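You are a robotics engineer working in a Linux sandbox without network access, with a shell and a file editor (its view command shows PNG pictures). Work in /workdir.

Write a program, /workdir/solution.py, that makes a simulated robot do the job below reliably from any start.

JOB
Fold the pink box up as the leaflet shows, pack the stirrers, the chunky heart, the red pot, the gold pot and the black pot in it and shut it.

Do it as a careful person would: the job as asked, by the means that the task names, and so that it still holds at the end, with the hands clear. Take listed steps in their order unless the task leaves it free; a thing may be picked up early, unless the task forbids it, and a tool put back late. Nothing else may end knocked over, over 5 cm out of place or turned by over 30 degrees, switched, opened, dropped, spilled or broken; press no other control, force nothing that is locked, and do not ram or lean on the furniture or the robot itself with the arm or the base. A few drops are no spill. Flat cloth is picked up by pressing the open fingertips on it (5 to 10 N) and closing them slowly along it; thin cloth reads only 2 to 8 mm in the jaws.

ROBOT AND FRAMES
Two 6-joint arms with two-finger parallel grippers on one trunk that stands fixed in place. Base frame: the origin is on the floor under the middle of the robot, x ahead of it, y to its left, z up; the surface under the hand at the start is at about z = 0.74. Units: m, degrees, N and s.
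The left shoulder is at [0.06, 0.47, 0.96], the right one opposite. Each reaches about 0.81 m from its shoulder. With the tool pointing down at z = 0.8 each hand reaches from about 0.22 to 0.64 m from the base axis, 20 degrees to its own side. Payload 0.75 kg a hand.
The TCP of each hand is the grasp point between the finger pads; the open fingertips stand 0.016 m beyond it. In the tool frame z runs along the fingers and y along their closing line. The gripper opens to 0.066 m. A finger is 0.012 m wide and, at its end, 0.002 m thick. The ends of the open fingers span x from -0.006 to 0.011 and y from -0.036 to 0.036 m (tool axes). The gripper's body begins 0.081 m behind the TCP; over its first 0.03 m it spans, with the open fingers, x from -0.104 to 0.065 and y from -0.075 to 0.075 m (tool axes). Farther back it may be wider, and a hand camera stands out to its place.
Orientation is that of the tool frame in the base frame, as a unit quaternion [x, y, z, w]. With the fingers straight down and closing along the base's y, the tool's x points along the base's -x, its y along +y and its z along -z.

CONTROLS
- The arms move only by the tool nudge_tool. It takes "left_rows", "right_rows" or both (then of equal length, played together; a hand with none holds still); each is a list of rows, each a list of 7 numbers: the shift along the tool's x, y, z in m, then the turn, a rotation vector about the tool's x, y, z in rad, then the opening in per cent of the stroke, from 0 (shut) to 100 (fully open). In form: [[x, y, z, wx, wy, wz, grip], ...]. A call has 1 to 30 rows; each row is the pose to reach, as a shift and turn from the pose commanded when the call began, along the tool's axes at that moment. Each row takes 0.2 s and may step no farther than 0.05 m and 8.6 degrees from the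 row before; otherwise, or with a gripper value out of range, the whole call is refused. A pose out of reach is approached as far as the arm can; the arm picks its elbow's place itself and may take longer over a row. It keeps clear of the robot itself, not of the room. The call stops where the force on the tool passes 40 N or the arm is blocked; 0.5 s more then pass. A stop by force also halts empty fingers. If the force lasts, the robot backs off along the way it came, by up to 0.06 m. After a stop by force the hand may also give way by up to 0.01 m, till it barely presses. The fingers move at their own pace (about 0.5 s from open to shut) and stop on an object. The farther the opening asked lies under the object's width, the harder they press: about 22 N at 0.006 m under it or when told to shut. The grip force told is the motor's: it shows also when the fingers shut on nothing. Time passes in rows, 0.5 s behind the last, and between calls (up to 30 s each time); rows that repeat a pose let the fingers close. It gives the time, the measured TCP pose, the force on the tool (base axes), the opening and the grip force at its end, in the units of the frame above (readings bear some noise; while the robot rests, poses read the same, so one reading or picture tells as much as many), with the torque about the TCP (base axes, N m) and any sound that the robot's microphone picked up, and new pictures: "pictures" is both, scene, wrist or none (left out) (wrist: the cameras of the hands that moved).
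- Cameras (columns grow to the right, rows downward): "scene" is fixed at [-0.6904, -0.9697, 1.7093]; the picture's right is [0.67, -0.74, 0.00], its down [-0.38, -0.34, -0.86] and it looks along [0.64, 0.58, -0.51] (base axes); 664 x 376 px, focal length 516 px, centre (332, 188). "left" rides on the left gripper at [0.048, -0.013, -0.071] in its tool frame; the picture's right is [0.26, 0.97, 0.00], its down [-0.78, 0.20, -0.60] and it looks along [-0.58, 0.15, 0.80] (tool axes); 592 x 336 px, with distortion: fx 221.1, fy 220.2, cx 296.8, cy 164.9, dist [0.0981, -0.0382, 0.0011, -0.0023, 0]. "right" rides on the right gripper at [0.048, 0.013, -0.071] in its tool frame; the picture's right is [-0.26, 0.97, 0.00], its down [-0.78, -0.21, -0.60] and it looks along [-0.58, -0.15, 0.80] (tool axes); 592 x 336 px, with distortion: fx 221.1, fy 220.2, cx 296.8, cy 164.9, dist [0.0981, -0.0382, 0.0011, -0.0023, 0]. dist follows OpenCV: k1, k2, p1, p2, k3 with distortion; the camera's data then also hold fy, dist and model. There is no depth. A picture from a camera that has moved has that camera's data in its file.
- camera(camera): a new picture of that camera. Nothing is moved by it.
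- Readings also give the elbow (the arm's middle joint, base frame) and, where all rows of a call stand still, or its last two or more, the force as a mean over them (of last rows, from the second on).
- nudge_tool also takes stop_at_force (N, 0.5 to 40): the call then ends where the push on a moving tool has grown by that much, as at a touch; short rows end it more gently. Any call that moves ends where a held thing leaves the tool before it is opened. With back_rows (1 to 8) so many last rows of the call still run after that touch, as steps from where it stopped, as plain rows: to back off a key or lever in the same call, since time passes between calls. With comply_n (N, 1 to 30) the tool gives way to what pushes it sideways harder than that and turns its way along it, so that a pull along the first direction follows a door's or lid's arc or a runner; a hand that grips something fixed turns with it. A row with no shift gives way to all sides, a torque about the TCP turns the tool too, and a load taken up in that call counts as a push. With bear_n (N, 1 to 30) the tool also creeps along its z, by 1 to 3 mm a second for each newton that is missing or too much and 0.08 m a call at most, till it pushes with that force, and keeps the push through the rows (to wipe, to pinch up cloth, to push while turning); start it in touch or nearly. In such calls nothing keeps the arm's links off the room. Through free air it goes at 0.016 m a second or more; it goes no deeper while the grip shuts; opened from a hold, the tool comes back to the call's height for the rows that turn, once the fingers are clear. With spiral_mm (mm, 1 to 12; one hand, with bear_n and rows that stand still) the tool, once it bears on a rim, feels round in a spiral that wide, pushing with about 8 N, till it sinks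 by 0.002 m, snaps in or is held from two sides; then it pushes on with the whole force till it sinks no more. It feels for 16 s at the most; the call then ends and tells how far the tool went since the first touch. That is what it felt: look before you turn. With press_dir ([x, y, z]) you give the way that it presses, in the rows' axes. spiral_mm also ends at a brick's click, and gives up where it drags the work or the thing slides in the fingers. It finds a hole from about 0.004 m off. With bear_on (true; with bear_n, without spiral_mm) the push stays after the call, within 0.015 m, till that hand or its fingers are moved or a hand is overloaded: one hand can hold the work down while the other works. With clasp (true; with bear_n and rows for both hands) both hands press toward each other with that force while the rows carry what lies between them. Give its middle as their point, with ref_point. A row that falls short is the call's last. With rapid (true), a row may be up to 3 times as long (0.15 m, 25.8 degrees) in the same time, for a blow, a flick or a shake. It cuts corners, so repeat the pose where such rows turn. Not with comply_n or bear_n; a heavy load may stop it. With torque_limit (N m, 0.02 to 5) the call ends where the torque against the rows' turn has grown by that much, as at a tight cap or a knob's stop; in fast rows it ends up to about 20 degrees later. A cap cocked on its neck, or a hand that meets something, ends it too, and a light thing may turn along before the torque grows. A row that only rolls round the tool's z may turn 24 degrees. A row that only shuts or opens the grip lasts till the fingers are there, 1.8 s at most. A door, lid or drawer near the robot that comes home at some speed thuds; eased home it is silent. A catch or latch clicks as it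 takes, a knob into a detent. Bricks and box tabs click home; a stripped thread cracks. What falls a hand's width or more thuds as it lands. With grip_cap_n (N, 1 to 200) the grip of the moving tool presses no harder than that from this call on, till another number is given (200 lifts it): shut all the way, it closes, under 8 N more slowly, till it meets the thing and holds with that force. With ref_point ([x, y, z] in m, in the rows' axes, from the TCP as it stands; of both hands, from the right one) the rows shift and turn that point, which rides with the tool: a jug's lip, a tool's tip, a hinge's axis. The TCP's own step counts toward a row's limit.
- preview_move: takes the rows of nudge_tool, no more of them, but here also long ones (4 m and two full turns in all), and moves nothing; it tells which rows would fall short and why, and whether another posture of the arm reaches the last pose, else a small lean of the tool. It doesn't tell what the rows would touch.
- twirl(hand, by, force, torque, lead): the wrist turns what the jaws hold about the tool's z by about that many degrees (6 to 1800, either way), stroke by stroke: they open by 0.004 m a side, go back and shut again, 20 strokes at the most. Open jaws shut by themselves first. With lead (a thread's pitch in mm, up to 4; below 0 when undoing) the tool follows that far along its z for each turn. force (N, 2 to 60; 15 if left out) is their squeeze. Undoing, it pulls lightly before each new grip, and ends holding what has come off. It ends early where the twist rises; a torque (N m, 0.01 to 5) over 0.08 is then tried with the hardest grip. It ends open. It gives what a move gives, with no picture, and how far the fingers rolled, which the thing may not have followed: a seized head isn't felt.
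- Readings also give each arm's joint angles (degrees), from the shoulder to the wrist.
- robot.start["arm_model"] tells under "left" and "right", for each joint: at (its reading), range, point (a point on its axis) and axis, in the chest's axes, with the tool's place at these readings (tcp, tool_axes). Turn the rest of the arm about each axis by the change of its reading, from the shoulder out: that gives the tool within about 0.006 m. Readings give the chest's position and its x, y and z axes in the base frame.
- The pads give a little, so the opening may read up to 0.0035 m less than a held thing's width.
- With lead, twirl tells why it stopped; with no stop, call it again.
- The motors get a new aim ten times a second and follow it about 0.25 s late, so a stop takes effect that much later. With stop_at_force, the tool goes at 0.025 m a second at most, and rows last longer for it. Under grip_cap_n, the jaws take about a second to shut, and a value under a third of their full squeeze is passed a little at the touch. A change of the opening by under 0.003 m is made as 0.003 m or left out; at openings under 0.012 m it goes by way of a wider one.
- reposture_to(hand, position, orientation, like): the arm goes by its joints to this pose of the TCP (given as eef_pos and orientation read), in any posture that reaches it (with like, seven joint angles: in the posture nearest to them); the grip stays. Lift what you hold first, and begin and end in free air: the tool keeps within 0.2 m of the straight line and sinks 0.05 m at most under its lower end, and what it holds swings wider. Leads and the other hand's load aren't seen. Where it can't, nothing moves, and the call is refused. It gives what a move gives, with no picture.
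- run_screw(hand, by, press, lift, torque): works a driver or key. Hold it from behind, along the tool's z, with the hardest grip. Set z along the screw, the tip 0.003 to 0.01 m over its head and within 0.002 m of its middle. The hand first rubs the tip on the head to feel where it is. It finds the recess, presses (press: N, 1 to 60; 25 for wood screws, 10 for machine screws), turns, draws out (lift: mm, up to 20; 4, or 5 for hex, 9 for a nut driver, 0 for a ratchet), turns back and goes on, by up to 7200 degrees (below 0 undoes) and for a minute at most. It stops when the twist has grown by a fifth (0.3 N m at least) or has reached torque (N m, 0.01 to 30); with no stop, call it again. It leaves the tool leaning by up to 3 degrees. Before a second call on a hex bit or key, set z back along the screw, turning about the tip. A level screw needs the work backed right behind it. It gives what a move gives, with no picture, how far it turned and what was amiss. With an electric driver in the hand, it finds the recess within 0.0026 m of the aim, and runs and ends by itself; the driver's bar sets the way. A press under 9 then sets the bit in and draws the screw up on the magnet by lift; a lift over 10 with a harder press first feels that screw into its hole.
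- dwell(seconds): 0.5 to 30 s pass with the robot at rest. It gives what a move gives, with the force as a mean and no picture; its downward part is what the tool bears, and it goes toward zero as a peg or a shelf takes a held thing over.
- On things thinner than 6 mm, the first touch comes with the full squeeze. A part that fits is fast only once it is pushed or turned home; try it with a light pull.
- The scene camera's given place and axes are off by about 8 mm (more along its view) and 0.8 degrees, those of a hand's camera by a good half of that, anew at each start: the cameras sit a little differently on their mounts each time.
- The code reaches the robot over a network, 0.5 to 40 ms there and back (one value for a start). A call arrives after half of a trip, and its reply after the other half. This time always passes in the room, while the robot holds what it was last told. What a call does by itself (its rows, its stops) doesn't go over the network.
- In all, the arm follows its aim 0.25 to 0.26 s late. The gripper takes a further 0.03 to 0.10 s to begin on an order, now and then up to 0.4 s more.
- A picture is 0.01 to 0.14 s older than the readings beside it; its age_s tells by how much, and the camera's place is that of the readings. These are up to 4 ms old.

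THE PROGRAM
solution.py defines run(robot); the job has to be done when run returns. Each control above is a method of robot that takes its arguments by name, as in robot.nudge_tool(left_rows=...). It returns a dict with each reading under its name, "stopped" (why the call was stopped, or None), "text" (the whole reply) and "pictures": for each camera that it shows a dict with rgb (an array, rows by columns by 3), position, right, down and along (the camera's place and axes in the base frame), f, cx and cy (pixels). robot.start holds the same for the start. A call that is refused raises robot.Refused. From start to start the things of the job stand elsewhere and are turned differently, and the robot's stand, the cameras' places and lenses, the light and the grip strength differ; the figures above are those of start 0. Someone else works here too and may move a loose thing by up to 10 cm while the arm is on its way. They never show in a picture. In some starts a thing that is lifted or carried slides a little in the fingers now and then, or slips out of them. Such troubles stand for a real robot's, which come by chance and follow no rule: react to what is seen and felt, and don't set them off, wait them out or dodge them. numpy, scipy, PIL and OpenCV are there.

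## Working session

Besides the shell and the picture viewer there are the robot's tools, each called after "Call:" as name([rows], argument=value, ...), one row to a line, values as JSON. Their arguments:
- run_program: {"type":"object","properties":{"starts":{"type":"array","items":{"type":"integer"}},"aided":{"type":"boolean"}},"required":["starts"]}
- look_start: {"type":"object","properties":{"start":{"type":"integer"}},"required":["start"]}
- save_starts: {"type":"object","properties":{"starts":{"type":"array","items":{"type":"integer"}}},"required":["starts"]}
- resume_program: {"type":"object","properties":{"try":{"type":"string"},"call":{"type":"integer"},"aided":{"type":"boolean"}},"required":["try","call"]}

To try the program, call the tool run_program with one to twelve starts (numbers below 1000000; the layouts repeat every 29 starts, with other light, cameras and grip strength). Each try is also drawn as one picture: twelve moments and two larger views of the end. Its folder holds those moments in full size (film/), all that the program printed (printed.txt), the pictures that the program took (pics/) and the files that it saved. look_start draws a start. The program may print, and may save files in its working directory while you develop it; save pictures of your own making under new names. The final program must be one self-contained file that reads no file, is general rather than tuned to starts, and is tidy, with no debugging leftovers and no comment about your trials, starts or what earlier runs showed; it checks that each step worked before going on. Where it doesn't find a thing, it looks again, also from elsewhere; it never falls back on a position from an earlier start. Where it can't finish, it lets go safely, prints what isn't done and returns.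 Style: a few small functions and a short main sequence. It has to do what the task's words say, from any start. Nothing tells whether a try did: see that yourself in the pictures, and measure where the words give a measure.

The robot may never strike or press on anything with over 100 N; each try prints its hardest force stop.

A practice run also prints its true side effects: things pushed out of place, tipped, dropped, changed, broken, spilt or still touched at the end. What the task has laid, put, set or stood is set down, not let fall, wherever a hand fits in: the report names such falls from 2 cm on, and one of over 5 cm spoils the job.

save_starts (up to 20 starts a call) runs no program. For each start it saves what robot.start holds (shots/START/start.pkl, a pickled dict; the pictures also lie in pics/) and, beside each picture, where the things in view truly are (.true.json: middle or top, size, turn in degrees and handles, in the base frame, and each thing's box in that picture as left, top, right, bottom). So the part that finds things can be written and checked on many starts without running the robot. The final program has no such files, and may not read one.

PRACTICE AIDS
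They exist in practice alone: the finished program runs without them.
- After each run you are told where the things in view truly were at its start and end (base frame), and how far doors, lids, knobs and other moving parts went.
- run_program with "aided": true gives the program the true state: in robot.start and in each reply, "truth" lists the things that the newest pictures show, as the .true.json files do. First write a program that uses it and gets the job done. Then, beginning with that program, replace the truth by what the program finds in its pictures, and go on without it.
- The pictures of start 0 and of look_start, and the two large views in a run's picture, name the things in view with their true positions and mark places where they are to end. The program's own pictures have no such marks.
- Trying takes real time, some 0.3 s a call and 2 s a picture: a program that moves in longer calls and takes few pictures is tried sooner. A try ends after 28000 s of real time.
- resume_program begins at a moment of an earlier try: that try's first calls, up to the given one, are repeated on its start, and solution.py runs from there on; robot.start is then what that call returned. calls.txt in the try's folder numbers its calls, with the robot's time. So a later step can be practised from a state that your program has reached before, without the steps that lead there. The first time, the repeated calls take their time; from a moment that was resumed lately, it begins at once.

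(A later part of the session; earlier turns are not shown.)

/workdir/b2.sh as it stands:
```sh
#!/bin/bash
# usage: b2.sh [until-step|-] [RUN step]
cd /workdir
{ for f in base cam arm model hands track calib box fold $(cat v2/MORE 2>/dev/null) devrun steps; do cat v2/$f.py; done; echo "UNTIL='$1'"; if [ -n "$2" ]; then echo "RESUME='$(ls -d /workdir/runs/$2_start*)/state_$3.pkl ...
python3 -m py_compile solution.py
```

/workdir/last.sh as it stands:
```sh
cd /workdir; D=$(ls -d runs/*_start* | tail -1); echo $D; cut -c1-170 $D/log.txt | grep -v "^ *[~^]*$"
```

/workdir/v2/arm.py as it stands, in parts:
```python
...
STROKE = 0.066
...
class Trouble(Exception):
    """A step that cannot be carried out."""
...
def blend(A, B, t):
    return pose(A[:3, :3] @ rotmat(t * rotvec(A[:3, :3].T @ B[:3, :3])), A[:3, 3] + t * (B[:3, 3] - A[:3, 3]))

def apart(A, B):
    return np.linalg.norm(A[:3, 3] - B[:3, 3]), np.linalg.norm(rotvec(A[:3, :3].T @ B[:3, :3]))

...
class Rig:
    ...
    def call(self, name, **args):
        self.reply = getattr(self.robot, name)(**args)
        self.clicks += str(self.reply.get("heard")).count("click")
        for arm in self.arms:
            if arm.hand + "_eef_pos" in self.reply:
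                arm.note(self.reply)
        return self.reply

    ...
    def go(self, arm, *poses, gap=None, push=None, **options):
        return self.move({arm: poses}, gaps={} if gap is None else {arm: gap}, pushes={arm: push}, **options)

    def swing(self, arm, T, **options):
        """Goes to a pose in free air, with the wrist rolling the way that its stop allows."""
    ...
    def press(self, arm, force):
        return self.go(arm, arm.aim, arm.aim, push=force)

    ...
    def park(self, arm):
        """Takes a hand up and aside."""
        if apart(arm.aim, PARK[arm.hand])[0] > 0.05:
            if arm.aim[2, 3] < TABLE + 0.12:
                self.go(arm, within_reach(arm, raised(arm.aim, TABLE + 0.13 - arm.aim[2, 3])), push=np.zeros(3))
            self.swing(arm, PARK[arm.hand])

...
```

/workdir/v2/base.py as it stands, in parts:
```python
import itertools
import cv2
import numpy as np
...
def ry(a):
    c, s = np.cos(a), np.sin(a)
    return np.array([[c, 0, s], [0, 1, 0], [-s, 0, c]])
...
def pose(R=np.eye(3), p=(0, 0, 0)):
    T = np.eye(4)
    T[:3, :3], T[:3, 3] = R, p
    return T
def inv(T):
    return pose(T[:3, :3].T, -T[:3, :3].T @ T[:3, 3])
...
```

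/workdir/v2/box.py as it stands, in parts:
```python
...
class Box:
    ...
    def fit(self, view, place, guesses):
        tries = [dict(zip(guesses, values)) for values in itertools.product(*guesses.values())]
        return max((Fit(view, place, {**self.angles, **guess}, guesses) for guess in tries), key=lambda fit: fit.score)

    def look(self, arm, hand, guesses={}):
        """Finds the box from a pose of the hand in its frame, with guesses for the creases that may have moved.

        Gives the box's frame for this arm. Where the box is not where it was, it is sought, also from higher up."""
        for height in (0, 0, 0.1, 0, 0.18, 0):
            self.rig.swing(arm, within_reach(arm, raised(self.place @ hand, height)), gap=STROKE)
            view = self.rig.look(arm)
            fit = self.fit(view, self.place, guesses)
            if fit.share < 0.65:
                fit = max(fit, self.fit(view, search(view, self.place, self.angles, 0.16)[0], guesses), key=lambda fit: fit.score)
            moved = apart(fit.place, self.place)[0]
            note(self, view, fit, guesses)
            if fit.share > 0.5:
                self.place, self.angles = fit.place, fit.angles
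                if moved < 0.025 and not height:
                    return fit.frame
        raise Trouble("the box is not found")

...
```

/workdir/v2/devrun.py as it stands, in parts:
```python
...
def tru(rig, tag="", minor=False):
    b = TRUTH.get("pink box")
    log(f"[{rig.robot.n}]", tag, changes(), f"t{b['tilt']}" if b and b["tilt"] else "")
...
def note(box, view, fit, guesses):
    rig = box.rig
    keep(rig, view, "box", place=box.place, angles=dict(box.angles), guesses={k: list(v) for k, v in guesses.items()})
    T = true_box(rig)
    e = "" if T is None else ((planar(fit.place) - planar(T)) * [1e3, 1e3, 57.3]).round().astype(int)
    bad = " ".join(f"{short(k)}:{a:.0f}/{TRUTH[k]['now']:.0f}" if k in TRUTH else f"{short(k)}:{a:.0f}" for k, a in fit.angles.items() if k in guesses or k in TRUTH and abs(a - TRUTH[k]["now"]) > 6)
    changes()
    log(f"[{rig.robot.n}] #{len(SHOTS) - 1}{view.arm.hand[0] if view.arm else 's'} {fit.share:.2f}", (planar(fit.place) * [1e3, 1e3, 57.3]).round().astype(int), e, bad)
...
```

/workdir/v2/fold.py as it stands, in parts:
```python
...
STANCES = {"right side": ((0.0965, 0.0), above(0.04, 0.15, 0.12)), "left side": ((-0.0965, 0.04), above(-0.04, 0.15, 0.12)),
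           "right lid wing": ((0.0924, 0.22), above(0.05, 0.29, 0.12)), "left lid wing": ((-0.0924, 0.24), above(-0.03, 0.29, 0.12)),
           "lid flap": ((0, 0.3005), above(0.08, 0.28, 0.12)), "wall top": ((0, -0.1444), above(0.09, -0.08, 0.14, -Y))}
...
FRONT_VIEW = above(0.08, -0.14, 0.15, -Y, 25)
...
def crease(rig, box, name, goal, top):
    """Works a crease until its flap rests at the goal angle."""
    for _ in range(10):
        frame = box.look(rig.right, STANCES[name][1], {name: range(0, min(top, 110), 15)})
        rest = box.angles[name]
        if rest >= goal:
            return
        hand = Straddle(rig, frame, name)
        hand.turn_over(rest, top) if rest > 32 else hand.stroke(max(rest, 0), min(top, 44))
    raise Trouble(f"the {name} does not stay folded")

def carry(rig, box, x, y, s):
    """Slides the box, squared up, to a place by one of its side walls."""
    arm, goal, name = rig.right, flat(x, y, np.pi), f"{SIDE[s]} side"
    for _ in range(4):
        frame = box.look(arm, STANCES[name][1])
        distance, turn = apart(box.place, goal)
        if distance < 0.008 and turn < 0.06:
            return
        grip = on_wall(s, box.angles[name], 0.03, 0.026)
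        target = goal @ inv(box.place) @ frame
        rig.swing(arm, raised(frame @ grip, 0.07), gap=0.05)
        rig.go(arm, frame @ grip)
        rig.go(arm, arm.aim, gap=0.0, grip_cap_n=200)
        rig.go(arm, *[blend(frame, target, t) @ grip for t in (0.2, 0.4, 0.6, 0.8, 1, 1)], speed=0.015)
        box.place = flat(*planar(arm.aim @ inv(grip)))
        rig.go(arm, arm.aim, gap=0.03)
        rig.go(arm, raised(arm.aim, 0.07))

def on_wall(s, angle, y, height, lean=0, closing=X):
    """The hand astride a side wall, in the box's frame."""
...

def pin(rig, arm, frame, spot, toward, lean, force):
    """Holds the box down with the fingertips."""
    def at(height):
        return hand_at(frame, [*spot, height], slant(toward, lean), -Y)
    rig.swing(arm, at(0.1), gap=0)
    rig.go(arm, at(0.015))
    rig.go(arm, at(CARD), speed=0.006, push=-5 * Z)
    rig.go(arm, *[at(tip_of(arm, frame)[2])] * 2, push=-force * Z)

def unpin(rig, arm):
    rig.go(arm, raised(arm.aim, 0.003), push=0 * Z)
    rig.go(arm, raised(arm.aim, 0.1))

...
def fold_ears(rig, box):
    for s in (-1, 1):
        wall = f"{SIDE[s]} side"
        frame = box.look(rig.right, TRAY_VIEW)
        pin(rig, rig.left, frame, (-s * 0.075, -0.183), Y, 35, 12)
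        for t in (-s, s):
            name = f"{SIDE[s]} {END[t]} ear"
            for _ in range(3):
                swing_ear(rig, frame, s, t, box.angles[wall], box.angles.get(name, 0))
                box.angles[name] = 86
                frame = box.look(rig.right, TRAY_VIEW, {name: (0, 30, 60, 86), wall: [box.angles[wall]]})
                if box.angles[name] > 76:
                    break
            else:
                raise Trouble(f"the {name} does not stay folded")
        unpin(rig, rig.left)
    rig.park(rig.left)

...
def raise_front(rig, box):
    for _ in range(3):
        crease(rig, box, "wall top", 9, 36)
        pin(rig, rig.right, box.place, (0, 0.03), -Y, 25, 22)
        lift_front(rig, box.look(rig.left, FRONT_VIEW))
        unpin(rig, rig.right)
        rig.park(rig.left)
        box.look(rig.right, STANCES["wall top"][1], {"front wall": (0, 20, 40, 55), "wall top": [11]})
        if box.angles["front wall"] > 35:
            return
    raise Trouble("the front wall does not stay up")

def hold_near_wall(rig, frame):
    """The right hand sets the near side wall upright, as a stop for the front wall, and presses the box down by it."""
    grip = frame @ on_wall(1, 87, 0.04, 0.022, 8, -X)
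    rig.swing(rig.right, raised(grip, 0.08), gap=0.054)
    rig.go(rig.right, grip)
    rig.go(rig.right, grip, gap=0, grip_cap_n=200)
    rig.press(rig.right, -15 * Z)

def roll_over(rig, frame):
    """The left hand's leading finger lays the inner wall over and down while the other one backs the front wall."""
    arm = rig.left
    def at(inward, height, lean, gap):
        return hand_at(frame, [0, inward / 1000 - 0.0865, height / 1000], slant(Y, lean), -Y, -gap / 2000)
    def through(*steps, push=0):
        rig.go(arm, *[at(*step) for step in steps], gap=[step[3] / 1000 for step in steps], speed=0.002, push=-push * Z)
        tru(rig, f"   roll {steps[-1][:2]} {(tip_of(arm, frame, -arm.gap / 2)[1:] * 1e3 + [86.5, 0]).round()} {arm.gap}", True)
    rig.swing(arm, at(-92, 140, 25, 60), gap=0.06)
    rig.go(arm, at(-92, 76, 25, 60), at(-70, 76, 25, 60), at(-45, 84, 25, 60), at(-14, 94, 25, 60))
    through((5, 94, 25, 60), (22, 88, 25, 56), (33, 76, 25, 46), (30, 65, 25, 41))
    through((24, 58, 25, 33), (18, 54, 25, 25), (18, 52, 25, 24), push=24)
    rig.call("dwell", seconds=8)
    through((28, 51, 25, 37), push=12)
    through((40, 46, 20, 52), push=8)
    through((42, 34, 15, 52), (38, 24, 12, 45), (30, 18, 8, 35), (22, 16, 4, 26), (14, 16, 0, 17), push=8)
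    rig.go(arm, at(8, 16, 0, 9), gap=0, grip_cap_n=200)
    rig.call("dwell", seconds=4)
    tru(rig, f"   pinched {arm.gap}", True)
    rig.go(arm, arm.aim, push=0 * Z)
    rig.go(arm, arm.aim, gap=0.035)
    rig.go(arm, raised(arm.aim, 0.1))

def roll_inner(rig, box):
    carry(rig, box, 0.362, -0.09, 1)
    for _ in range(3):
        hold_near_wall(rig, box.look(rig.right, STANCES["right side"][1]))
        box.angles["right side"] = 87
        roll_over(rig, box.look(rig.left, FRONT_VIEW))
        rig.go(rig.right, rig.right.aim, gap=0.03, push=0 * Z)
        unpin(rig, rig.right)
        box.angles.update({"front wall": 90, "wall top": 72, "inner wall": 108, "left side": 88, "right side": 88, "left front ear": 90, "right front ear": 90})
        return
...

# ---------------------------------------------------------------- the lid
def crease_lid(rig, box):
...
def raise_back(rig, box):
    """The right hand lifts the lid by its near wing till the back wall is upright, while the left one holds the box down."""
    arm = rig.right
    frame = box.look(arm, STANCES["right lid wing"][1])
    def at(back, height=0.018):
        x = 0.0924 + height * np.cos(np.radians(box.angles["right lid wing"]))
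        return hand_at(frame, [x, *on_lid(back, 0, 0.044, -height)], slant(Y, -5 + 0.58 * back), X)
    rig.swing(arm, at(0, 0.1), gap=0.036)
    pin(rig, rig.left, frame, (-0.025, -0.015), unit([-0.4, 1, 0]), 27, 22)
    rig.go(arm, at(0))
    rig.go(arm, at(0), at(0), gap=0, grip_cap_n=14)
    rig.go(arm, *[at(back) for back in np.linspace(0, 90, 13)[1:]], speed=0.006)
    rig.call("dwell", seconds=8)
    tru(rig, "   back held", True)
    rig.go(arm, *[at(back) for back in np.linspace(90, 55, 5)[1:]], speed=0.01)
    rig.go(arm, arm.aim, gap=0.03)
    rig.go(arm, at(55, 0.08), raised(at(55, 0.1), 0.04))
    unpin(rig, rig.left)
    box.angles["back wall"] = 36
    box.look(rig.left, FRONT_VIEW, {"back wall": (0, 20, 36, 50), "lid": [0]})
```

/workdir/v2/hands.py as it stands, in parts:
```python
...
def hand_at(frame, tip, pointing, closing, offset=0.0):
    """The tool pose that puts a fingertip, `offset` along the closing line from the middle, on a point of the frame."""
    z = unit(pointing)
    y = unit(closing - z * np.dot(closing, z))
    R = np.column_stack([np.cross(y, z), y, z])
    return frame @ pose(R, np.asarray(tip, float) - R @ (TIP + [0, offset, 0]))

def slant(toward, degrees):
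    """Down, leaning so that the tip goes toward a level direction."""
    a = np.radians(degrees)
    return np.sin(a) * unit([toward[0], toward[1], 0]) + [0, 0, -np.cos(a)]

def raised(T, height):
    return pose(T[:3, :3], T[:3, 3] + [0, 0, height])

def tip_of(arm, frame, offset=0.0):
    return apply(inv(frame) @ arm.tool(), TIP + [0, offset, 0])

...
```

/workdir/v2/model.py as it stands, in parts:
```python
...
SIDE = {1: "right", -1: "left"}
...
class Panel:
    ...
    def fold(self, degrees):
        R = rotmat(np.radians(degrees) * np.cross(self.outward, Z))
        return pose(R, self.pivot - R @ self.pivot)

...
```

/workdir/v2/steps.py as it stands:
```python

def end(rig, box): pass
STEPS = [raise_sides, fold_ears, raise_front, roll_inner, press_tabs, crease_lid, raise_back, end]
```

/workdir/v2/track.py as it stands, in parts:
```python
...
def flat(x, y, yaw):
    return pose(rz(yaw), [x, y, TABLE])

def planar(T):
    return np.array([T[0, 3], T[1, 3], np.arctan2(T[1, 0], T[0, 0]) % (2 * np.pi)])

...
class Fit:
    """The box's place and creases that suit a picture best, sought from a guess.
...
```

```bash
cd /workdir; python3 - <<'E'
s=open('/workdir/v2/fold.py').read()
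a=s.index("def carry"); b=s.index("def pin(")
s=s[:a]+'''def carry(rig, box, x, y, s):
    """Slides the box, squared up, to a place by one of its side walls."""
    arm, goal = rig.right, flat(x, y, np.pi)
    grip = hand_at(np.eye(4), [s * 0.0965, 0.03, 0.026], -Z, X)
    for _ in range(4):
        frame = box.look(arm, STANCES[f"{SIDE[s]} side"][1])
        distance, turn = apart(box.place, goal)
        if distance < 0.008 and turn < 0.06:
            return frame
        rig.swing(arm, raised(frame @ grip, 0.07), gap=0.054)
        rig.go(arm, frame @ grip)
        rig.go(arm, arm.aim, gap=0.0, grip_cap_n=200)
        rig.go(arm, *[blend(frame, goal @ inv(box.place) @ frame, t) @ grip for t in (0.2, 0.4, 0.6, 0.8, 1, 1)], speed=0.015)
        box.place = flat(*planar(arm.aim @ inv(grip)))
        rig.go(arm, arm.aim, gap=0.045)
        rig.go(arm, raised(arm.aim, 0.07))
    raise Trouble("the box does not slide to its place")

'''+s[b:]
a=s.index("def hold_near_wall"); b=s.index("# ---------------------------------------------------------------- the lid")
s=s[:a]+'''def hold_near_wall(rig, frame):
    """The right hand sets the near side wall almost upright, as a stop for the front wall, and presses the box down by it."""
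    grip = hand_at(frame @ pose(ry(np.radians(3)), [0.0965, 0, 0]), [0, 0.04, 0.022], slant(-Y, 8), -X)
    rig.swing(rig.right, raised(grip, 0.08), gap=0.054)
    rig.go(rig.right, grip)
    rig.go(rig.right, grip, gap=0, grip_cap_n=200)
    rig.press(rig.right, -15 * Z)

def astride_front(frame, inward, height, lean, gap):
    """The left hand with its leading fingertip so many mm inside the front crease and above the table."""
    return hand_at(frame, [-0.03, inward / 1000 - 0.0865, height / 1000], slant(Y, lean), -Y, -gap / 2000)

def roll_over(rig, frame, hooked):
    """The left hand's leading finger lays the inner wall over and down while the other one backs the front wall.

    It ends pinching both walls, and tells whether they lie together."""
    arm = rig.left
    def through(*steps, push=0, speed=0.003):
        rig.go(arm, *[astride_front(frame, *step) for step in steps], gap=[step[3] / 1000 for step in steps], speed=speed, push=-push * Z)
        tru(rig, f"   roll {steps[-1][:2]} {(tip_of(arm, frame, -arm.gap / 2)[1:] * 1e3 + [86.5, 0]).round()} {arm.gap} {arm.squeeze} {arm.force}", True)
        return tip_of(arm, frame, -arm.gap / 2)[2]
    if hooked:
        rig.swing(arm, astride_front(frame, -15, 140, 38, 66), gap=STROKE)
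        through((-15, 78, 38, 66), (30, 76, 38, 66), (44, 72, 34, 58), speed=0.006)
    else:
        rig.swing(arm, astride_front(frame, -92, 140, 25, 60), gap=0.06)
        through((-92, 76, 25, 60), (-70, 76, 25, 60), (-45, 84, 25, 60), (-14, 94, 25, 60), speed=0.02)
        through((5, 94, 25, 60), (22, 88, 25, 60), (33, 76, 25, 60))
    through((35, 62, 25, 54), (34, 50, 25, 45), push=10)
    for push in (10, 16, 22):
        if through((33, 34, 22, 40), (33, 33, 22, 40), push=push) < 0.038:
            break
    through((31, 22, 14, 35), (26, 15, 8, 29), (15, 13, 0, 18), push=4)
    rig.go(arm, *[astride_front(frame, 8, 13, 0, 9)] * 3, gap=0, grip_cap_n=200, push=0 * Z)
    rig.call("dwell", seconds=4)
    tru(rig, f"   pinched {arm.gap} {tip_of(arm, frame)}", True)
    return arm.gap < 0.011

def press_tabs(rig, frame):
    """The right hand presses on the pinched double wall, and the left one eases its pinch, till both tabs click."""
    left, right = rig.arms
    def top(height):
        return hand_at(frame, [0.075, -0.082, height], slant(-Y, 15) + slant(-X, 22) + Z, X)
    rig.swing(right, top(0.1), gap=0)
    for most in (30, 33, 36):
        rig.go(left, left.aim, left.aim, gap=0, grip_cap_n=10)
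        rig.go(right, top(0.062), push=0 * Z)
        rig.go(right, top(0.056), speed=0.004)
        for force in (12, 22, most):
            rig.go(right, *[top(0.055)] * 4, push=-force * Z)
            tru(rig, f"   press {force} {tip_of(right, frame)} {right.force}", True)
        for gap in (0.009, 0.011):
            rig.go(left, *[left.aim] * 6, gap=gap)
            tru(rig, f"   loose {left.gap} {left.squeeze}", True)
        if rig.clicks >= 2:
            break
    unpin(rig, right)

def roll_inner(rig, box):
    closed = {"front wall": 90, "wall top": 92, "inner wall": 87, "left side": 90, "right side": 90}
    sprung = [{"front wall": 53, "wall top": top, "inner wall": inner, "left side": 77, "right side": 77} for top, inner in ((15, 0), (40, 12), (45, 35), (40, 65))]
    for _ in range(3):
        frame = carry(rig, box, 0.362, -0.09, 1)
        hold_near_wall(rig, frame)
        hooked = box.angles["wall top"] + box.angles.get("inner wall", 0) > 45
        pinched = roll_over(rig, box.look(rig.left, FRONT_VIEW, {"right side": 87}), hooked)
        rig.go(rig.right, rig.right.aim, gap=0.04, push=0 * Z)
        rig.go(rig.right, raised(rig.right.aim, 0.1))
        if pinched:
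            press_tabs(rig, frame)
        rig.go(rig.left, rig.left.aim, gap=0.05)
        rig.park(rig.left)
        box.look(rig.right, STANCES["wall top"][1], closed, *sprung)
        if rig.clicks >= 2 and box.angles["front wall"] > 82:
            return box.angles.update(closed)
    raise Trouble("the inner wall's tabs do not click home")

'''+s[b:]
s=s.replace("{name: range(0, min(top, 110), 15)})","*either(name, range(0, min(top, 110), 15)))")
s=s.replace("{name: (0, 30, 60, 86), wall: [box.angles[wall]]})","*either(name, (0, 30, 60, 86)))")
s=s.replace('''{"front wall": (0, 20, 40, 55), "wall top": [11]})''','''*either("front wall", (0, 20, 40, 55)))''')
s=s.replace('''{"back wall": (0, 20, 36, 50), "lid": [0]})''','''*either("back wall", (0, 20, 36, 50)))''')
open('/workdir/v2/fold.py','w').write(s)
s=open('/workdir/v2/box.py').read()
s=s.replace('''        tries = [dict(zip(guesses, values)) for values in itertools.product(*guesses.values())]
        return max((Fit(view, place, {**self.angles, **guess}, guesses) for guess in tries), key=lambda fit: fit.score)''','''        return max((Fit(view, place, {**self.angles, **guess}, guess) for guess in guesses or [{}]), key=lambda fit: fit.score)''')
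s=s.replace("hand, guesses={}):","hand, *guesses):")
s+='''
def either(name, angles):
    return [{name: angle} for angle in angles]
'''
open('/workdir/v2/box.py','w').write(s)
s=open('/workdir/v2/devrun.py').read()
s=s.replace("guesses={k: list(v) for k, v in guesses.items()})","guesses=guesses)").replace("if k in guesses or","if guesses and k in guesses[0] or")
open('/workdir/v2/devrun.py','w').write(s)
s=open('/workdir/v2/base.py').read()
s=s.replace("import itertools\n","")
open('/workdir/v2/base.py','w').write(s)
E
sed -i 's/press_tabs, //' v2/steps.py; ./b2.sh - 063 roll_inner
```

```text
== SNAP roll_inner 253
```

Call:
resume_program(try="063_start3", call=253, aided=true)

```text
start 3: the program ran to its end; ended at 1036 s after 256 calls; force stops 0; side effects: none; picture: runs/064_start3/film.png
truly, at the start (base frame, m): pink box middle [0.4, -0.047, 0.741], turned 162.0 degrees; stirrers middle [0.488, 0.292, 0.748], turned -86.0 degrees; pink box inside top [0.4, -0.048, 0.743], turned 162.0 degrees; chunky heart middle [0.306, 0.36, 0.749], turned -64.0 degrees; red pot middle [0.431, 0.301, 0.755], turned -57.0 degrees; gold pot middle [0.351, 0.206, 0.755], turned 49.0 degrees; black pot middle [0.558, 0.278, 0.755], turned 60.0 degrees; pink box right side middle [0.284, -0.01, 0.741], turned to 0.0 degrees (shut 90.0, open 0.0); pink box right front ear middle [0.318, 0.097, 0.741], turned to -0.0 degrees (shut 90.0, open 0.0); pink box right back ear middle [0.25, -0.116, 0.741], turned to 0.0 degrees (shut 90.0, open 0.0); pink box front wall middle [0.434, 0.06, 0.741], turned to -0.0 degrees (shut 90.0, open 0.0); pink box back wall middle [0.366, -0.154, 0.741], turned to -0.0 degrees (shut 90.0, open 0.0); pink box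 wall top middle [0.443, 0.088, 0.741], turned to -0.0 degrees (shut 90.0, open 0.0); pink box inner wall middle [0.451, 0.115, 0.741], turned to -0.0 degrees (shut 90.0, open 0.0); pink box right lid wing middle [0.226, -0.225, 0.741], turned to 0.0 degrees (shut 90.0, open 0.0); pink box left side middle [0.517, -0.084, 0.741], turned to 0.0 degrees (shut 90.0, open 0.0)
truly, at the end (base frame, m): pink box middle [0.372, -0.069, 0.741], turned -180.0 degrees; stirrers middle [0.488, 0.292, 0.748], turned -86.0 degrees; pink box inside top [0.372, -0.07, 0.743], turned -180.0 degrees; chunky heart middle [0.306, 0.36, 0.749], turned -64.0 degrees; red pot middle [0.431, 0.301, 0.755], turned -57.0 degrees; gold pot middle [0.351, 0.206, 0.755], turned 49.0 degrees; black pot middle [0.558, 0.278, 0.755], turned 60.0 degrees; pink box wall top middle [0.371, 0.015, 0.793], turned to 83.4 degrees (shut 90.0, open 0.0); pink box right front ear middle [0.304, 0.014, 0.768], turned to 89.6 degrees (shut 90.0, open 0.0); pink box front wall middle [0.371, 0.018, 0.767], turned to 89.5 degrees (shut 90.0, open 0.0); pink box right lid wing middle [0.281, -0.253, 0.839], turned to 90.1 degrees (shut 90.0, open 0.0); pink box inner wall middle [0.371, 0.011, 0.768], turned to 95.7 degrees (shut 90.0, open 0.0); pink box right back ear middle [0.304, -0.153, 0.768], turned to 87.7 degrees (shut 90.0, open 0.0); pink box right side middle [0.275, -0.069, 0.767], turned to 88.9 degrees (shut 90.0, open 0.0); pink box lid middle [0.373, -0.262, 0.821], turned to -0.5 degrees (shut 90.0, open 0.0); pink box back wall middle [0.373, -0.176, 0.757], turned to 37.0 degrees (shut 90.0, open 0.0)
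truly, parts that move: pink box right side turns from 90 (shut) to 0 (open) degrees: 0 at the start, 0 to 89.6 on the way, 88.9 at the end; pink box right front ear turns from 90 (shut) to 0 (open) degrees: -0 at the start, -0 to 100 on the way, 89.6 at the end; pink box right back ear turns from 90 (shut) to 0 (open) degrees: 0 at the start, 0 to 89.5 on the way, 87.7 at the end; pink box front wall turns from 90 (shut) to 0 (open) degrees: -0 at the start, -0.2 to 91.5 on the way, 89.5 at the end; pink box back wall turns from 90 (shut) to 0 (open) degrees: -0 at the start, -0.2 to 37.1 on the way, 37 at the end; pink box wall top turns from 90 (shut) to 0 (open) degrees: -0 at the start, -0.1 to 84.4 on the way, 83.4 at the end; pink box inner wall turns from 90 (shut) to 0 (open) degrees: -0 at the start, -0.7 to 121.5 on the way, 95.7 at the end; pink box right lid wing turns from 90 (shut) to 0 (open) degrees: 0 at the start, 0 to 163.3 on the way, 90.1 at the end
ended
```

```bash
cd /workdir; ./last.sh
```

```text
runs/064_start3
== SNAP roll_inner 253
[256] #0r 0.80 [ 367 -204  183] [ 4 -3  0] 
[264] #1r 0.77 [363 -92 180] [ 4 -3  0] 
[271] #2l 0.76 [362 -91 180] [ 4 -3  0] RS:87/86
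[273]    roll (-14, 94) [-15.  94.] 0.0598 0.0 [-8.  10.   1.3] FW=76 
[274]    roll (33, 76) [33. 81.] 0.0596 0.1 [-8.8 12.6  5.1] FW=91 IW=13 LFE=97 RFE=100 WT=37 
[275]    roll (34, 50) [35. 50.] 0.0452 1.3 [ 0.8 -0.8  8.5] FW=88 IW=81 LFE=89 RFE=89 WT=26 
[276]    roll (33, 33) [37. 40.] 0.0412 2.2 [-4.7  6.5 13.2] FW=91 IW=94 LFE=92 LS=82 RFE=95 
[277]    roll (33, 33) [35. 36.] 0.0416 3.1 [-2.3  3.9 15.4] IW=98 WT=28 
[278]    roll (15, 13) [17. 15.] 0.0184 4.0 [-11.3  14.9   5. ] IW=118 LFE=90 LS=87 RFE=90 WT=48 
[280]    pinched 0.0082 [-0.0304 -0.0822  0.0136] IW=120 WT=59 
[287]    press 12 [ 0.075  -0.0818  0.0574] [-2.2 -4.1 14.9]  
SHORT 288 ["right hand out of reach, approached as far as the arm can: row 4 (row 4: the arm would meet the robot's body; short by 0.007 m and 1.0 degrees)"]
[288]    press 22 [ 0.0751 -0.0817  0.0572] [ 1.8  1.5 21.6]  
SHORT 289 ["right hand out of reach, approached as far as the arm can: row 1 (row 1: the arm would meet the robot's body; short by 0.033 m and 5.0 degrees)"]
[289]    press 30 [ 0.0751 -0.0817  0.0572] [ 1.6  1.7 20.9]  
[290]    loose 0.012 9.5 IW=107 RS=88 WT=69 
[291]    loose 0.0118 8.4  
SHORT 295 ["right hand out of reach, approached as far as the arm can: row 4 (row 4: the arm would meet the robot's body; short by 0.007 m and 1.0 degrees)"]
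[295]    press 12 [ 0.0761 -0.0807  0.0556] [-4.  -7.4 26. ] WT=74 t1
SHORT 296 ["right hand out of reach, approached as far as the arm can: row 1 (row 1: the arm would meet the robot's body; short by 0.016 m and 2.0 degrees)"]
[296]    press 22 [ 0.0761 -0.0807  0.0555] [-3.3 -5.8 25.6]  t1
SHORT 297 ["right hand out of reach, approached as far as the arm can: row 1 (row 1: the arm would meet the robot's body; short by 0.033 m and 4.0 degrees)"]
[297]    press 33 [ 0.0761 -0.0805  0.0555] [-3.5 -6.5 24.8]  t1
HEARD 298 click, click
[298]    loose 0.0086 12.5 IW=96 WT=84 
[299]    loose 0.0112 0.1  
[307] #3r 0.75 [361 -91 180] [ 4 -3  0] RS:89/89 LS:89/89 WT:95/84 FW:89/90 IW:90/95
== SNAP crease_lid 307
[309] #4r 0.78 [362 -92 180] [ 5 -3  0] WT:92/84 IW:87/95 LLW:-0/0
[314]    seat floor 3.2 gap 51.2/51.8 4.1  
[318]    stroke 28 0.0 LLW=8 
[323] #5r 0.78 [363 -92 180] [ 6 -3  0] WT:92/84 IW:87/95 LLW:8/8
[328]    seat floor 2.7 gap 53.4/51.4 10.1  
[335]    stroke 44 4.2 LLW=63 
[340] #6r 0.77 [365 -96 180] [ 6 -3  0] WT:92/84 IW:87/95 LLW:37/34
[345]    seat floor 2.8 gap 58.4/58.0 6.4  
[347]    over 131 0.0 LLW=143 
[352] #7r 0.80 [365 -97 180] [ 6 -3  0] WT:92/84 IW:87/95 LLW:84/84
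[357]    seat floor 2.5 gap 43.8/44.3 3.4 LLW=88 
[359]    over 155 0.1 LLW=164 
[364] #8r 0.80 [364 -98 180] [ 5 -3  0] WT:92/84 IW:87/95 LLW:99/98
[366] #9r 0.79 [364 -98 180] [ 5 -3  0] WT:92/84 IW:87/95
[374] #10r 0.79 [377 -82 180] [ 4 -3  0] WT:92/84 IW:87/95
[376] #11r 0.82 [377 -83 180] [ 4 -3  0] WT:92/84 IW:87/95 RLW:0/0
SHORT 380 ["right hand out of reach, approached as far as the arm can: row 2 (row 2: the arm would meet the robot's body; short by 0.006 m and 1.0 degrees)"]
[381]    seat floor 4.6 gap 49.6/51.8 0.1  
[387]    stroke 44 0.1 RLW=15 
[393] #12r 0.85 [384 -78 180] [ 4 -3  0] WT:92/84 IW:87/95 RLW:16/15
[398]    seat floor 2.9 gap 47.4/50.1 0.2  
[405]    stroke 44 3.5 RLW=67 
[410] #13r 0.82 [388 -76 180] [ 5 -3  0] WT:92/84 IW:87/95 RLW:38/37
[415]    seat floor 2.8 gap 55.2/58.0 0.0  
[417]    over 133 0.1 RLW=142 
[422] #14r 0.82 [392 -75 180] [ 4 -3  0] WT:92/84 IW:87/95 RLW:85/85
[427]    seat floor 2.9 gap 40.2/43.4 0.2  
[429]    over 155 0.0 RLW=162 
[434] #15r 0.71 [399 -74 180] [ 4 -3  0] WT:92/84 IW:87/96 RLW:98/97
[436] #16r 0.77 [399 -74 180] [ 4 -3  0] WT:92/84 IW:87/96 LF:0/0
[441]    seat floor 3.8 gap 52.4/52.6 3.5  
[448]    stroke 44 4.8 LF=56 
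[453] #17r 0.75 [401 -74 180] [ 4 -3  0] WT:92/84 IW:87/96 LF:30/30
[458]    seat floor 3.8 gap 46.0/46.7 0.0  
[463]    stroke 36 0.1 LF=90 
[468] #18r 0.78 [402 -73 180] [ 5 -3  0] WT:92/84 IW:87/96 LF:46/46
[473]    seat floor 3.6 gap 55.6/58.0 0.2  
[475]    over 103 0.0 LF=101 
[480] #19r 0.74 [404 -69 181] [ 5 -3  0] WT:92/84 IW:87/96 LF:59/58
[482] #20r 0.79 [404 -67 180] [ 5 -1  0] WT:92/84 IW:87/96
[490] #21r 0.81 [376 -72 180] [ 5 -2  0] WT:92/84 IW:87/96
== SNAP raise_back 490
[492] #22r 0.82 [376 -73 180] [ 5 -4  0] WT:92/84 IW:87/96
[502]    back held L=-3 RLW=91 
[509] #23l 0.68 [375 -71 180] [ 3 -2  0] WT:92/83 IW:87/96 RLW:97/90 BW:36/37
== SNAP end 509
real 213 cpu 30
```

```bash
cd /workdir && ls && wc -l v2/*.py && cat b2.sh && cat v2/base.py v2/cam.py v2/arm.py
```

```text
__pycache__
b2.sh
base_torque.py
build.sh
clear.py
dev.py
fit0.py
fit1.py
fit2.py
fit3.py
fit4.py
fit5.py
fit6.py
fit7.py
hist.py
last.sh
mont.py
old
pics
runs
shots
solution.py
src
start0
tmp
v2
  196 v2/arm.py
   69 v2/base.py
   35 v2/box.py
   89 v2/calib.py
   25 v2/cam.py
   62 v2/dev.py
   90 v2/devrun.py
  300 v2/fold.py
   30 v2/hands.py
  116 v2/model.py
    3 v2/steps.py
  153 v2/track.py
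 1168 total
#!/bin/bash
# usage: b2.sh [until-step|-] [RUN step]
cd /workdir
{ for f in base cam arm model hands track calib box fold $(cat v2/MORE 2>/dev/null) devrun steps; do cat v2/$f.py; done; echo "UNTIL='$1'"; if [ -n "$2" ]; then echo "RESUME='$(ls -d /workdir/runs/$2_start*)/state_$3.pkl'"; grep "SNAP $3" runs/$2_start*/log.txt >&2; else echo "RESUME=None"; fi; } > solution.py
python3 -m py_compile solution.py
import cv2
import numpy as np
from scipy import ndimage
from scipy.spatial.transform import Rotation as Rot

HANDS = ("left", "right")
SIGN = {"left": -1.0, "right": 1.0}
TABLE = 0.74
UPPER, FORE, HAND = np.hypot(0.0594, 0.3), 0.3, 0.2
UPPER_LEAN = np.arctan2(0.0594, 0.3)
TOOL0 = np.array([[0, 0, 1.0], [0, 1, 0], [-1, 0, 0]])
LIMITS = np.radians([[-175, 175], [-104, 70], [2, 178], [-168, 168], [-105, 126], [-168, 168]])

def rx(a):
    c, s = np.cos(a), np.sin(a)
    return np.array([[1, 0, 0], [0, c, -s], [0, s, c]])
def ry(a):
    c, s = np.cos(a), np.sin(a)
    return np.array([[c, 0, s], [0, 1, 0], [-s, 0, c]])
def rz(a):
    c, s = np.cos(a), np.sin(a)
    return np.array([[c, -s, 0], [s, c, 0], [0, 0, 1]])
def unit(v):
    v = np.asarray(v, float)
    return v / np.linalg.norm(v)
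def pose(R=np.eye(3), p=(0, 0, 0)):
    T = np.eye(4)
    T[:3, :3], T[:3, 3] = R, p
    return T
def inv(T):
    return pose(T[:3, :3].T, -T[:3, :3].T @ T[:3, 3])
def apply(T, pts):
    return np.asarray(pts, float) @ T[:3, :3].T + T[:3, 3]
def rotvec(R):
    return Rot.from_matrix(R).as_rotvec()
def rotmat(v):
    return cv2.Rodrigues(np.asarray(v, float))[0]
def shoulder(hand):
    return np.array([0.06, -0.47 * SIGN[hand], 0.96])

def fk(hand, q):
    s = SIGN[hand]
    R = rz(s * q[0])
    elbow = shoulder(hand) + R @ ry(q[1] + UPPER_LEAN)[:, 2] * UPPER
    R = R @ ry(q[1] + q[2] - np.pi / 2)
    wrist = elbow + R[:, 0] * FORE
    R = R @ rx(s * q[3]) @ ry(q[4]) @ rx(s * q[5])
    return pose(R @ TOOL0, wrist + R[:, 0] * HAND)

def ik(hand, T, near=None):
    s = SIGN[hand]
    w = T[:3, 3] - HAND * T[:3, 2] - shoulder(hand)
    d = np.linalg.norm(w)
    if d > UPPER + FORE - 1e-4:
        return None
    yaw = np.arctan2(w[1], w[0])
    line = np.arctan2(np.hypot(w[0], w[1]), w[2])
    q2 = line - np.arccos((UPPER**2 + d * d - FORE**2) / (2 * UPPER * d)) - UPPER_LEAN
    fore = line + np.arccos((FORE**2 + d * d - UPPER**2) / (2 * FORE * d))
    M = (rz(yaw) @ ry(fore - np.pi / 2)).T @ T[:3, :3] @ TOOL0.T
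    q4, q5, q6 = np.arctan2(M[1, 0], -M[2, 0]), np.arccos(np.clip(M[0, 0], -1, 1)), np.arctan2(M[0, 1], M[0, 2])
    return np.array([s * yaw, q2, fore - q2, s * q4, q5, s * q6])

def joints(reply, hand):
    return np.radians(np.delete(reply[hand + "_joint angles"], 2))

def down(yaw=0.0, pitch=0.0, roll=0.0):
    """tool down, tool -x toward azimuth yaw; pitch tilts the fingers toward that azimuth"""
    return rz(np.radians(yaw)) @ ry(-np.radians(pitch)) @ rx(np.radians(roll)) @ np.diag([-1.0, 1, -1])

def cam_pose(pic):
    R = np.column_stack([pic["right"], pic["down"], pic["along"]])
    u, _, vt = np.linalg.svd(R)
    return pose(u @ vt, pic["position"])

def project(pic, pts):
    """Pixels of points given in the camera's frame."""
    z = np.maximum(pts[..., 2], 1e-4)
    x, y = pts[..., 0] / z, pts[..., 1] / z
    if "dist" in pic:
        k1, k2, p1, p2, k3 = pic["dist"]
        r2 = np.minimum(x * x + y * y, 2.6)
        k = 1 + r2 * (k1 + r2 * (k2 + r2 * k3))
        x, y = x * k + 2 * p1 * x * y + p2 * (r2 + 2 * x * x), y * k + p1 * (r2 + 2 * y * y) + 2 * p2 * x * y
    return np.stack([pic["f"] * x + pic["cx"], pic.get("fy", pic["f"]) * y + pic["cy"]], -1)

def top_view(pic, T, xs, ys, z=0.0):
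    """The picture resampled on the plane z of the frame in which the camera has the pose T."""
    X, Y = np.meshgrid(xs, ys)
    pts = apply(inv(T), np.stack([X, Y, np.full_like(X, z)], -1))
    uv = project(pic, pts).astype(np.float32)
    h, w = pic["rgb"].shape[:2]
    ok = (pts[..., 2] > 0.02) & (uv[..., 0] > 1) & (uv[..., 0] < w - 2) & (uv[..., 1] > 1) & (uv[..., 1] < h - 2)
    return cv2.remap(pic["rgb"], uv[..., 0], uv[..., 1], cv2.INTER_LINEAR), ok

# ---------------------------------------------------------------- arms
STROKE = 0.066
TIP = np.array([0.004, 0.0, 0.016])
COMPLIANCE = np.array([0.007, 0.0038, 0.0044, 0.025, 0.027, 0.05])
FRICTION = np.radians([0.27, 0.53, 0.46, 0.15, 0.15, 0.3])

class Trouble(Exception):
    """A step that cannot be carried out."""

def twist(x):
    return pose(rotmat(x[:3]), x[3:6])

def blend(A, B, t):
    return pose(A[:3, :3] @ rotmat(t * rotvec(A[:3, :3].T @ B[:3, :3])), A[:3, 3] + t * (B[:3, 3] - A[:3, 3]))

def apart(A, B):
    return np.linalg.norm(A[:3, 3] - B[:3, 3]), np.linalg.norm(rotvec(A[:3, :3].T @ B[:3, :3]))

def subdivide(ways, step, turn):
    """Marks (leg, fraction) that cut lists of poses into steps of at most the given length and turn."""
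    marks = []
    for i, legs in enumerate(zip(*[zip(way, way[1:]) for way in ways])):
        n = int(max(max(d / step, a / turn) for d, a in (apart(*leg) for leg in legs))) + 1
        marks += [(i, (k + 1) / n) for k in range(n)]
    return marks

def read_pose(reply, hand):
    return pose(Rot.from_quat(reply[hand + "_orientation"]).as_matrix(), reply[hand + "_eef_pos"])

def leverage(hand, q):
    """How far the weight of the arm acts from the shoulder, the elbow and the wrist."""
    fore = np.sin(q[1] + q[2])
    wrist = fore * np.cos(q[4]) + np.cos(q[1] + q[2]) * np.sin(q[4]) * np.cos(q[3])
    return np.array([0, 0.5 * np.sin(q[1] + UPPER_LEAN) + 0.5 * fore - 0.8, fore - 0.9, 0, wrist, 0])

def droop(q):
    """How far the soft joints hang below their command."""
    fore, back = np.sin(q[1] + q[2]), np.cos(q[1] + q[2])
    hand = fore * np.cos(q[4]) + back * np.sin(q[4]) * np.cos(q[3])
    return np.radians([0, 0.78 * np.sin(q[1] + UPPER_LEAN) + 0.62 * fore + 0.18 * hand, 0.69 * fore,
                       -0.7 * fore * np.sin(q[4]) * np.sin(q[3]), 0.33 * (fore * np.cos(q[3]) * np.cos(q[4]) + back * np.sin(q[4])), 0])

def give(hand, q, force):
    """How far the command has to lead the joints for the fingertips to push with a force."""
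    if not force.any():
        return 0.0
    tip = apply(fk(hand, q), TIP)
    return COMPLIANCE * [(apply(fk(hand, q + 1e-6 * e), TIP) - tip) @ force * 1e6 for e in np.eye(6)]

def true_joints(hand, q, error):
    return q + error[:6] + np.array([0, error[6], error[7], 0, error[8], 0]) * leverage(hand, q)

class Arm:
    """One arm: its calibration, its last command and its last reading."""

    def __init__(self, hand, start):
        self.hand = hand
        self.error = np.zeros(15)
        self.mount = inv(read_pose(start, hand)) @ cam_pose(start["pictures"][hand])
        self.grip, self.bias, self.push = STROKE, np.zeros(6), np.zeros(3)
        self.note(start)
        self.restart()

    def note(self, reply):
        self.read, self.q = read_pose(reply, self.hand), joints(reply, self.hand)
        self.gap, self.squeeze = reply[self.hand + "_finger_gap"], reply[self.hand + "_gripper_force"]
        self.force = np.array(reply[self.hand + "_contact_force"])

    def restart(self):
        """The command has been set to the measured pose."""
        self.cmd, self.aim, self.aim_q, self.lead = self.read, self.tool(), self.q, np.zeros(6)
        self.unsure = True

    def correction(self, q, error=None):
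        return fk(self.hand, true_joints(self.hand, q, self.error if error is None else error)) @ inv(fk(self.hand, q))

    def tool(self):
        return self.correction(self.q) @ self.read

    def motors(self, T):
        q = ik(self.hand, T)
        if q is not None:
            q = q - (true_joints(self.hand, q - self.error[:6], self.error) - q + self.error[:6])
        return q

    def reaches(self, T, margin=0.04):
        q = self.motors(T)
        return q is not None and bool(np.all(q > LIMITS[:, 0] + margin) and np.all(q < LIMITS[:, 1] - margin)) and q[2] > 0.3 and q[4] > 0.12

    def commands(self, path, push=None):
        """Commanded poses for a path of true poses, leading each joint by its friction and load."""
        out, before = [], self.push
        self.push = before if push is None else np.array(push, float)
        for i, T in enumerate(path):
            q = self.motors(T)
            if not self.reaches(T, 0.0):
                raise Trouble(f"the {self.hand} arm does not reach {T[:3, 3].round(3)}")
            self.lead = np.clip(self.lead + (q - self.aim_q) / np.radians(0.15), -1, 1)
            self.aim, self.aim_q = T, q
            force = before + (self.push - before) * (i + 1) / len(path)
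            out.append(fk(self.hand, q + self.lead * FRICTION - droop(q) - self.bias + give(self.hand, q, force)))
        return out

class Rig:
    """The robot with both arms."""

    def __init__(self, robot):
        self.robot = robot
        self.reply, self.clicks = robot.start, 0
        self.left, self.right = self.arms = [Arm(hand, robot.start) for hand in HANDS]

    def call(self, name, **args):
        self.reply = getattr(self.robot, name)(**args)
        self.clicks += str(self.reply.get("heard")).count("click")
        for arm in self.arms:
            if arm.hand + "_eef_pos" in self.reply:
                arm.note(self.reply)
        return self.reply

    def send(self, plans, **options):
        """Plays equally long lists of (commanded pose, opening), one per arm; tells whether they ran to their end."""
        ways = {arm: [arm.cmd] + [T for T, _ in plan] for arm, plan in plans.items()}
        marks = subdivide(ways.values(), 0.048, 0.145)
        plans = {arm: [(blend(ways[arm][i], plan[i][0], t), plan[i][1]) for i, t in marks] for arm, plan in plans.items()}
        count = len(marks)
        for first in range(0, count, 30):
            args = {}
            for arm, plan in plans.items():
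                part = plan[first:first + 30]
                steps = [(inv(arm.cmd) @ T, gap) for T, gap in part]
                args[arm.hand + "_rows"] = [[*map(float, D[:3, 3]), *map(float, rotvec(D[:3, :3])), float(np.clip(100 * gap / STROKE, 0, 100))] for D, gap in steps]
                arm.cmd, arm.grip = part[-1]
            reply = self.call("nudge_tool", **args, **options)
            if reply["stopped"] or "out of reach" in reply["text"]:
                for arm in self.arms if reply["stopped"] else plans:
                    arm.restart()
                return False
        return True

    def move(self, paths, speed=0.03, gaps={}, pushes={}, **options):
        """Leads the arms through their lists of true poses, at most `speed` metres a row.

        An arm's opening is one value or one for each pose; its push grows evenly to the given force."""
        legs = max(len(p) for p in paths.values())
        ways = {arm: [arm.aim] + list(p) + list(p[-1:]) * (legs - len(p)) for arm, p in paths.items()}
        marks = subdivide(ways.values(), min(speed, 0.034), min(0.115, 8 * speed))
        plans = {}
        for arm, w in ways.items():
            gap = gaps.get(arm, arm.grip)
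            openings = np.interp([i + t for i, t in marks], range(legs + 1), [arm.grip, *gap] if np.ndim(gap) else [gap] * (legs + 1))
            plans[arm] = list(zip(arm.commands([blend(w[i], w[i + 1], t) for i, t in marks], pushes.get(arm)), openings))
        return self.send(plans, **options)

    def go(self, arm, *poses, gap=None, push=None, **options):
        return self.move({arm: poses}, gaps={} if gap is None else {arm: gap}, pushes={arm: push}, **options)

    def swing(self, arm, T, **options):
        """Goes to a pose in free air, with the wrist rolling the way that its stop allows."""
        if not arm.reaches(T, 0.0):
            raise Trouble(f"the {arm.hand} arm does not reach {T[:3, 3].round(3)}")
        if arm.unsure:
            self.jump(arm, arm.aim)
        roll = arm.motors(T)[5] - arm.aim_q[5]
        start = arm.aim @ pose(rz(SIGN[arm.hand] * roll))
        return self.go(arm, *[blend(start, T, t) @ pose(rz(SIGN[arm.hand] * roll * (t - 1))) for t in np.linspace(0, 1, 7)[1:]], **options)

    def press(self, arm, force):
        return self.go(arm, arm.aim, arm.aim, push=force)

    def settle(self, *arms):
        """In free air: learns how far the joints rest from their aim and takes that out."""
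        for arm in arms:
            miss = arm.q - arm.aim_q
            arm.bias = np.clip(arm.bias + 0.8 * miss, -0.02, 0.02)
            arm.lead = np.clip(arm.lead - miss / np.radians(0.1), -1, 1)
        self.move({arm: [arm.aim] for arm in arms})

    def jump(self, arm, T):
        """Goes to a pose in free air by the joints, which also makes the command known exactly."""
        q = arm.motors(T)
        arm.cmd = fk(arm.hand, q - droop(q))
        self.call("reposture_to", hand=arm.hand, position=arm.cmd[:3, 3].tolist(), orientation=Rot.from_matrix(arm.cmd[:3, :3]).as_quat().tolist(), like=np.degrees(np.insert(q, 2, 0)).tolist())
        arm.aim, arm.aim_q, arm.lead, arm.unsure = T, q, np.zeros(6), False

    def park(self, arm):
        """Takes a hand up and aside."""
        if apart(arm.aim, PARK[arm.hand])[0] > 0.05:
            if arm.aim[2, 3] < TABLE + 0.12:
                self.go(arm, within_reach(arm, raised(arm.aim, TABLE + 0.13 - arm.aim[2, 3])), push=np.zeros(3))
            self.swing(arm, PARK[arm.hand])

    def look(self, source):
        """A new picture from an arm's camera or from the scene's."""
        name = getattr(source, "hand", source)
        return View(self.call("camera", camera=name)["pictures"][name], source if isinstance(source, Arm) else None)
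```

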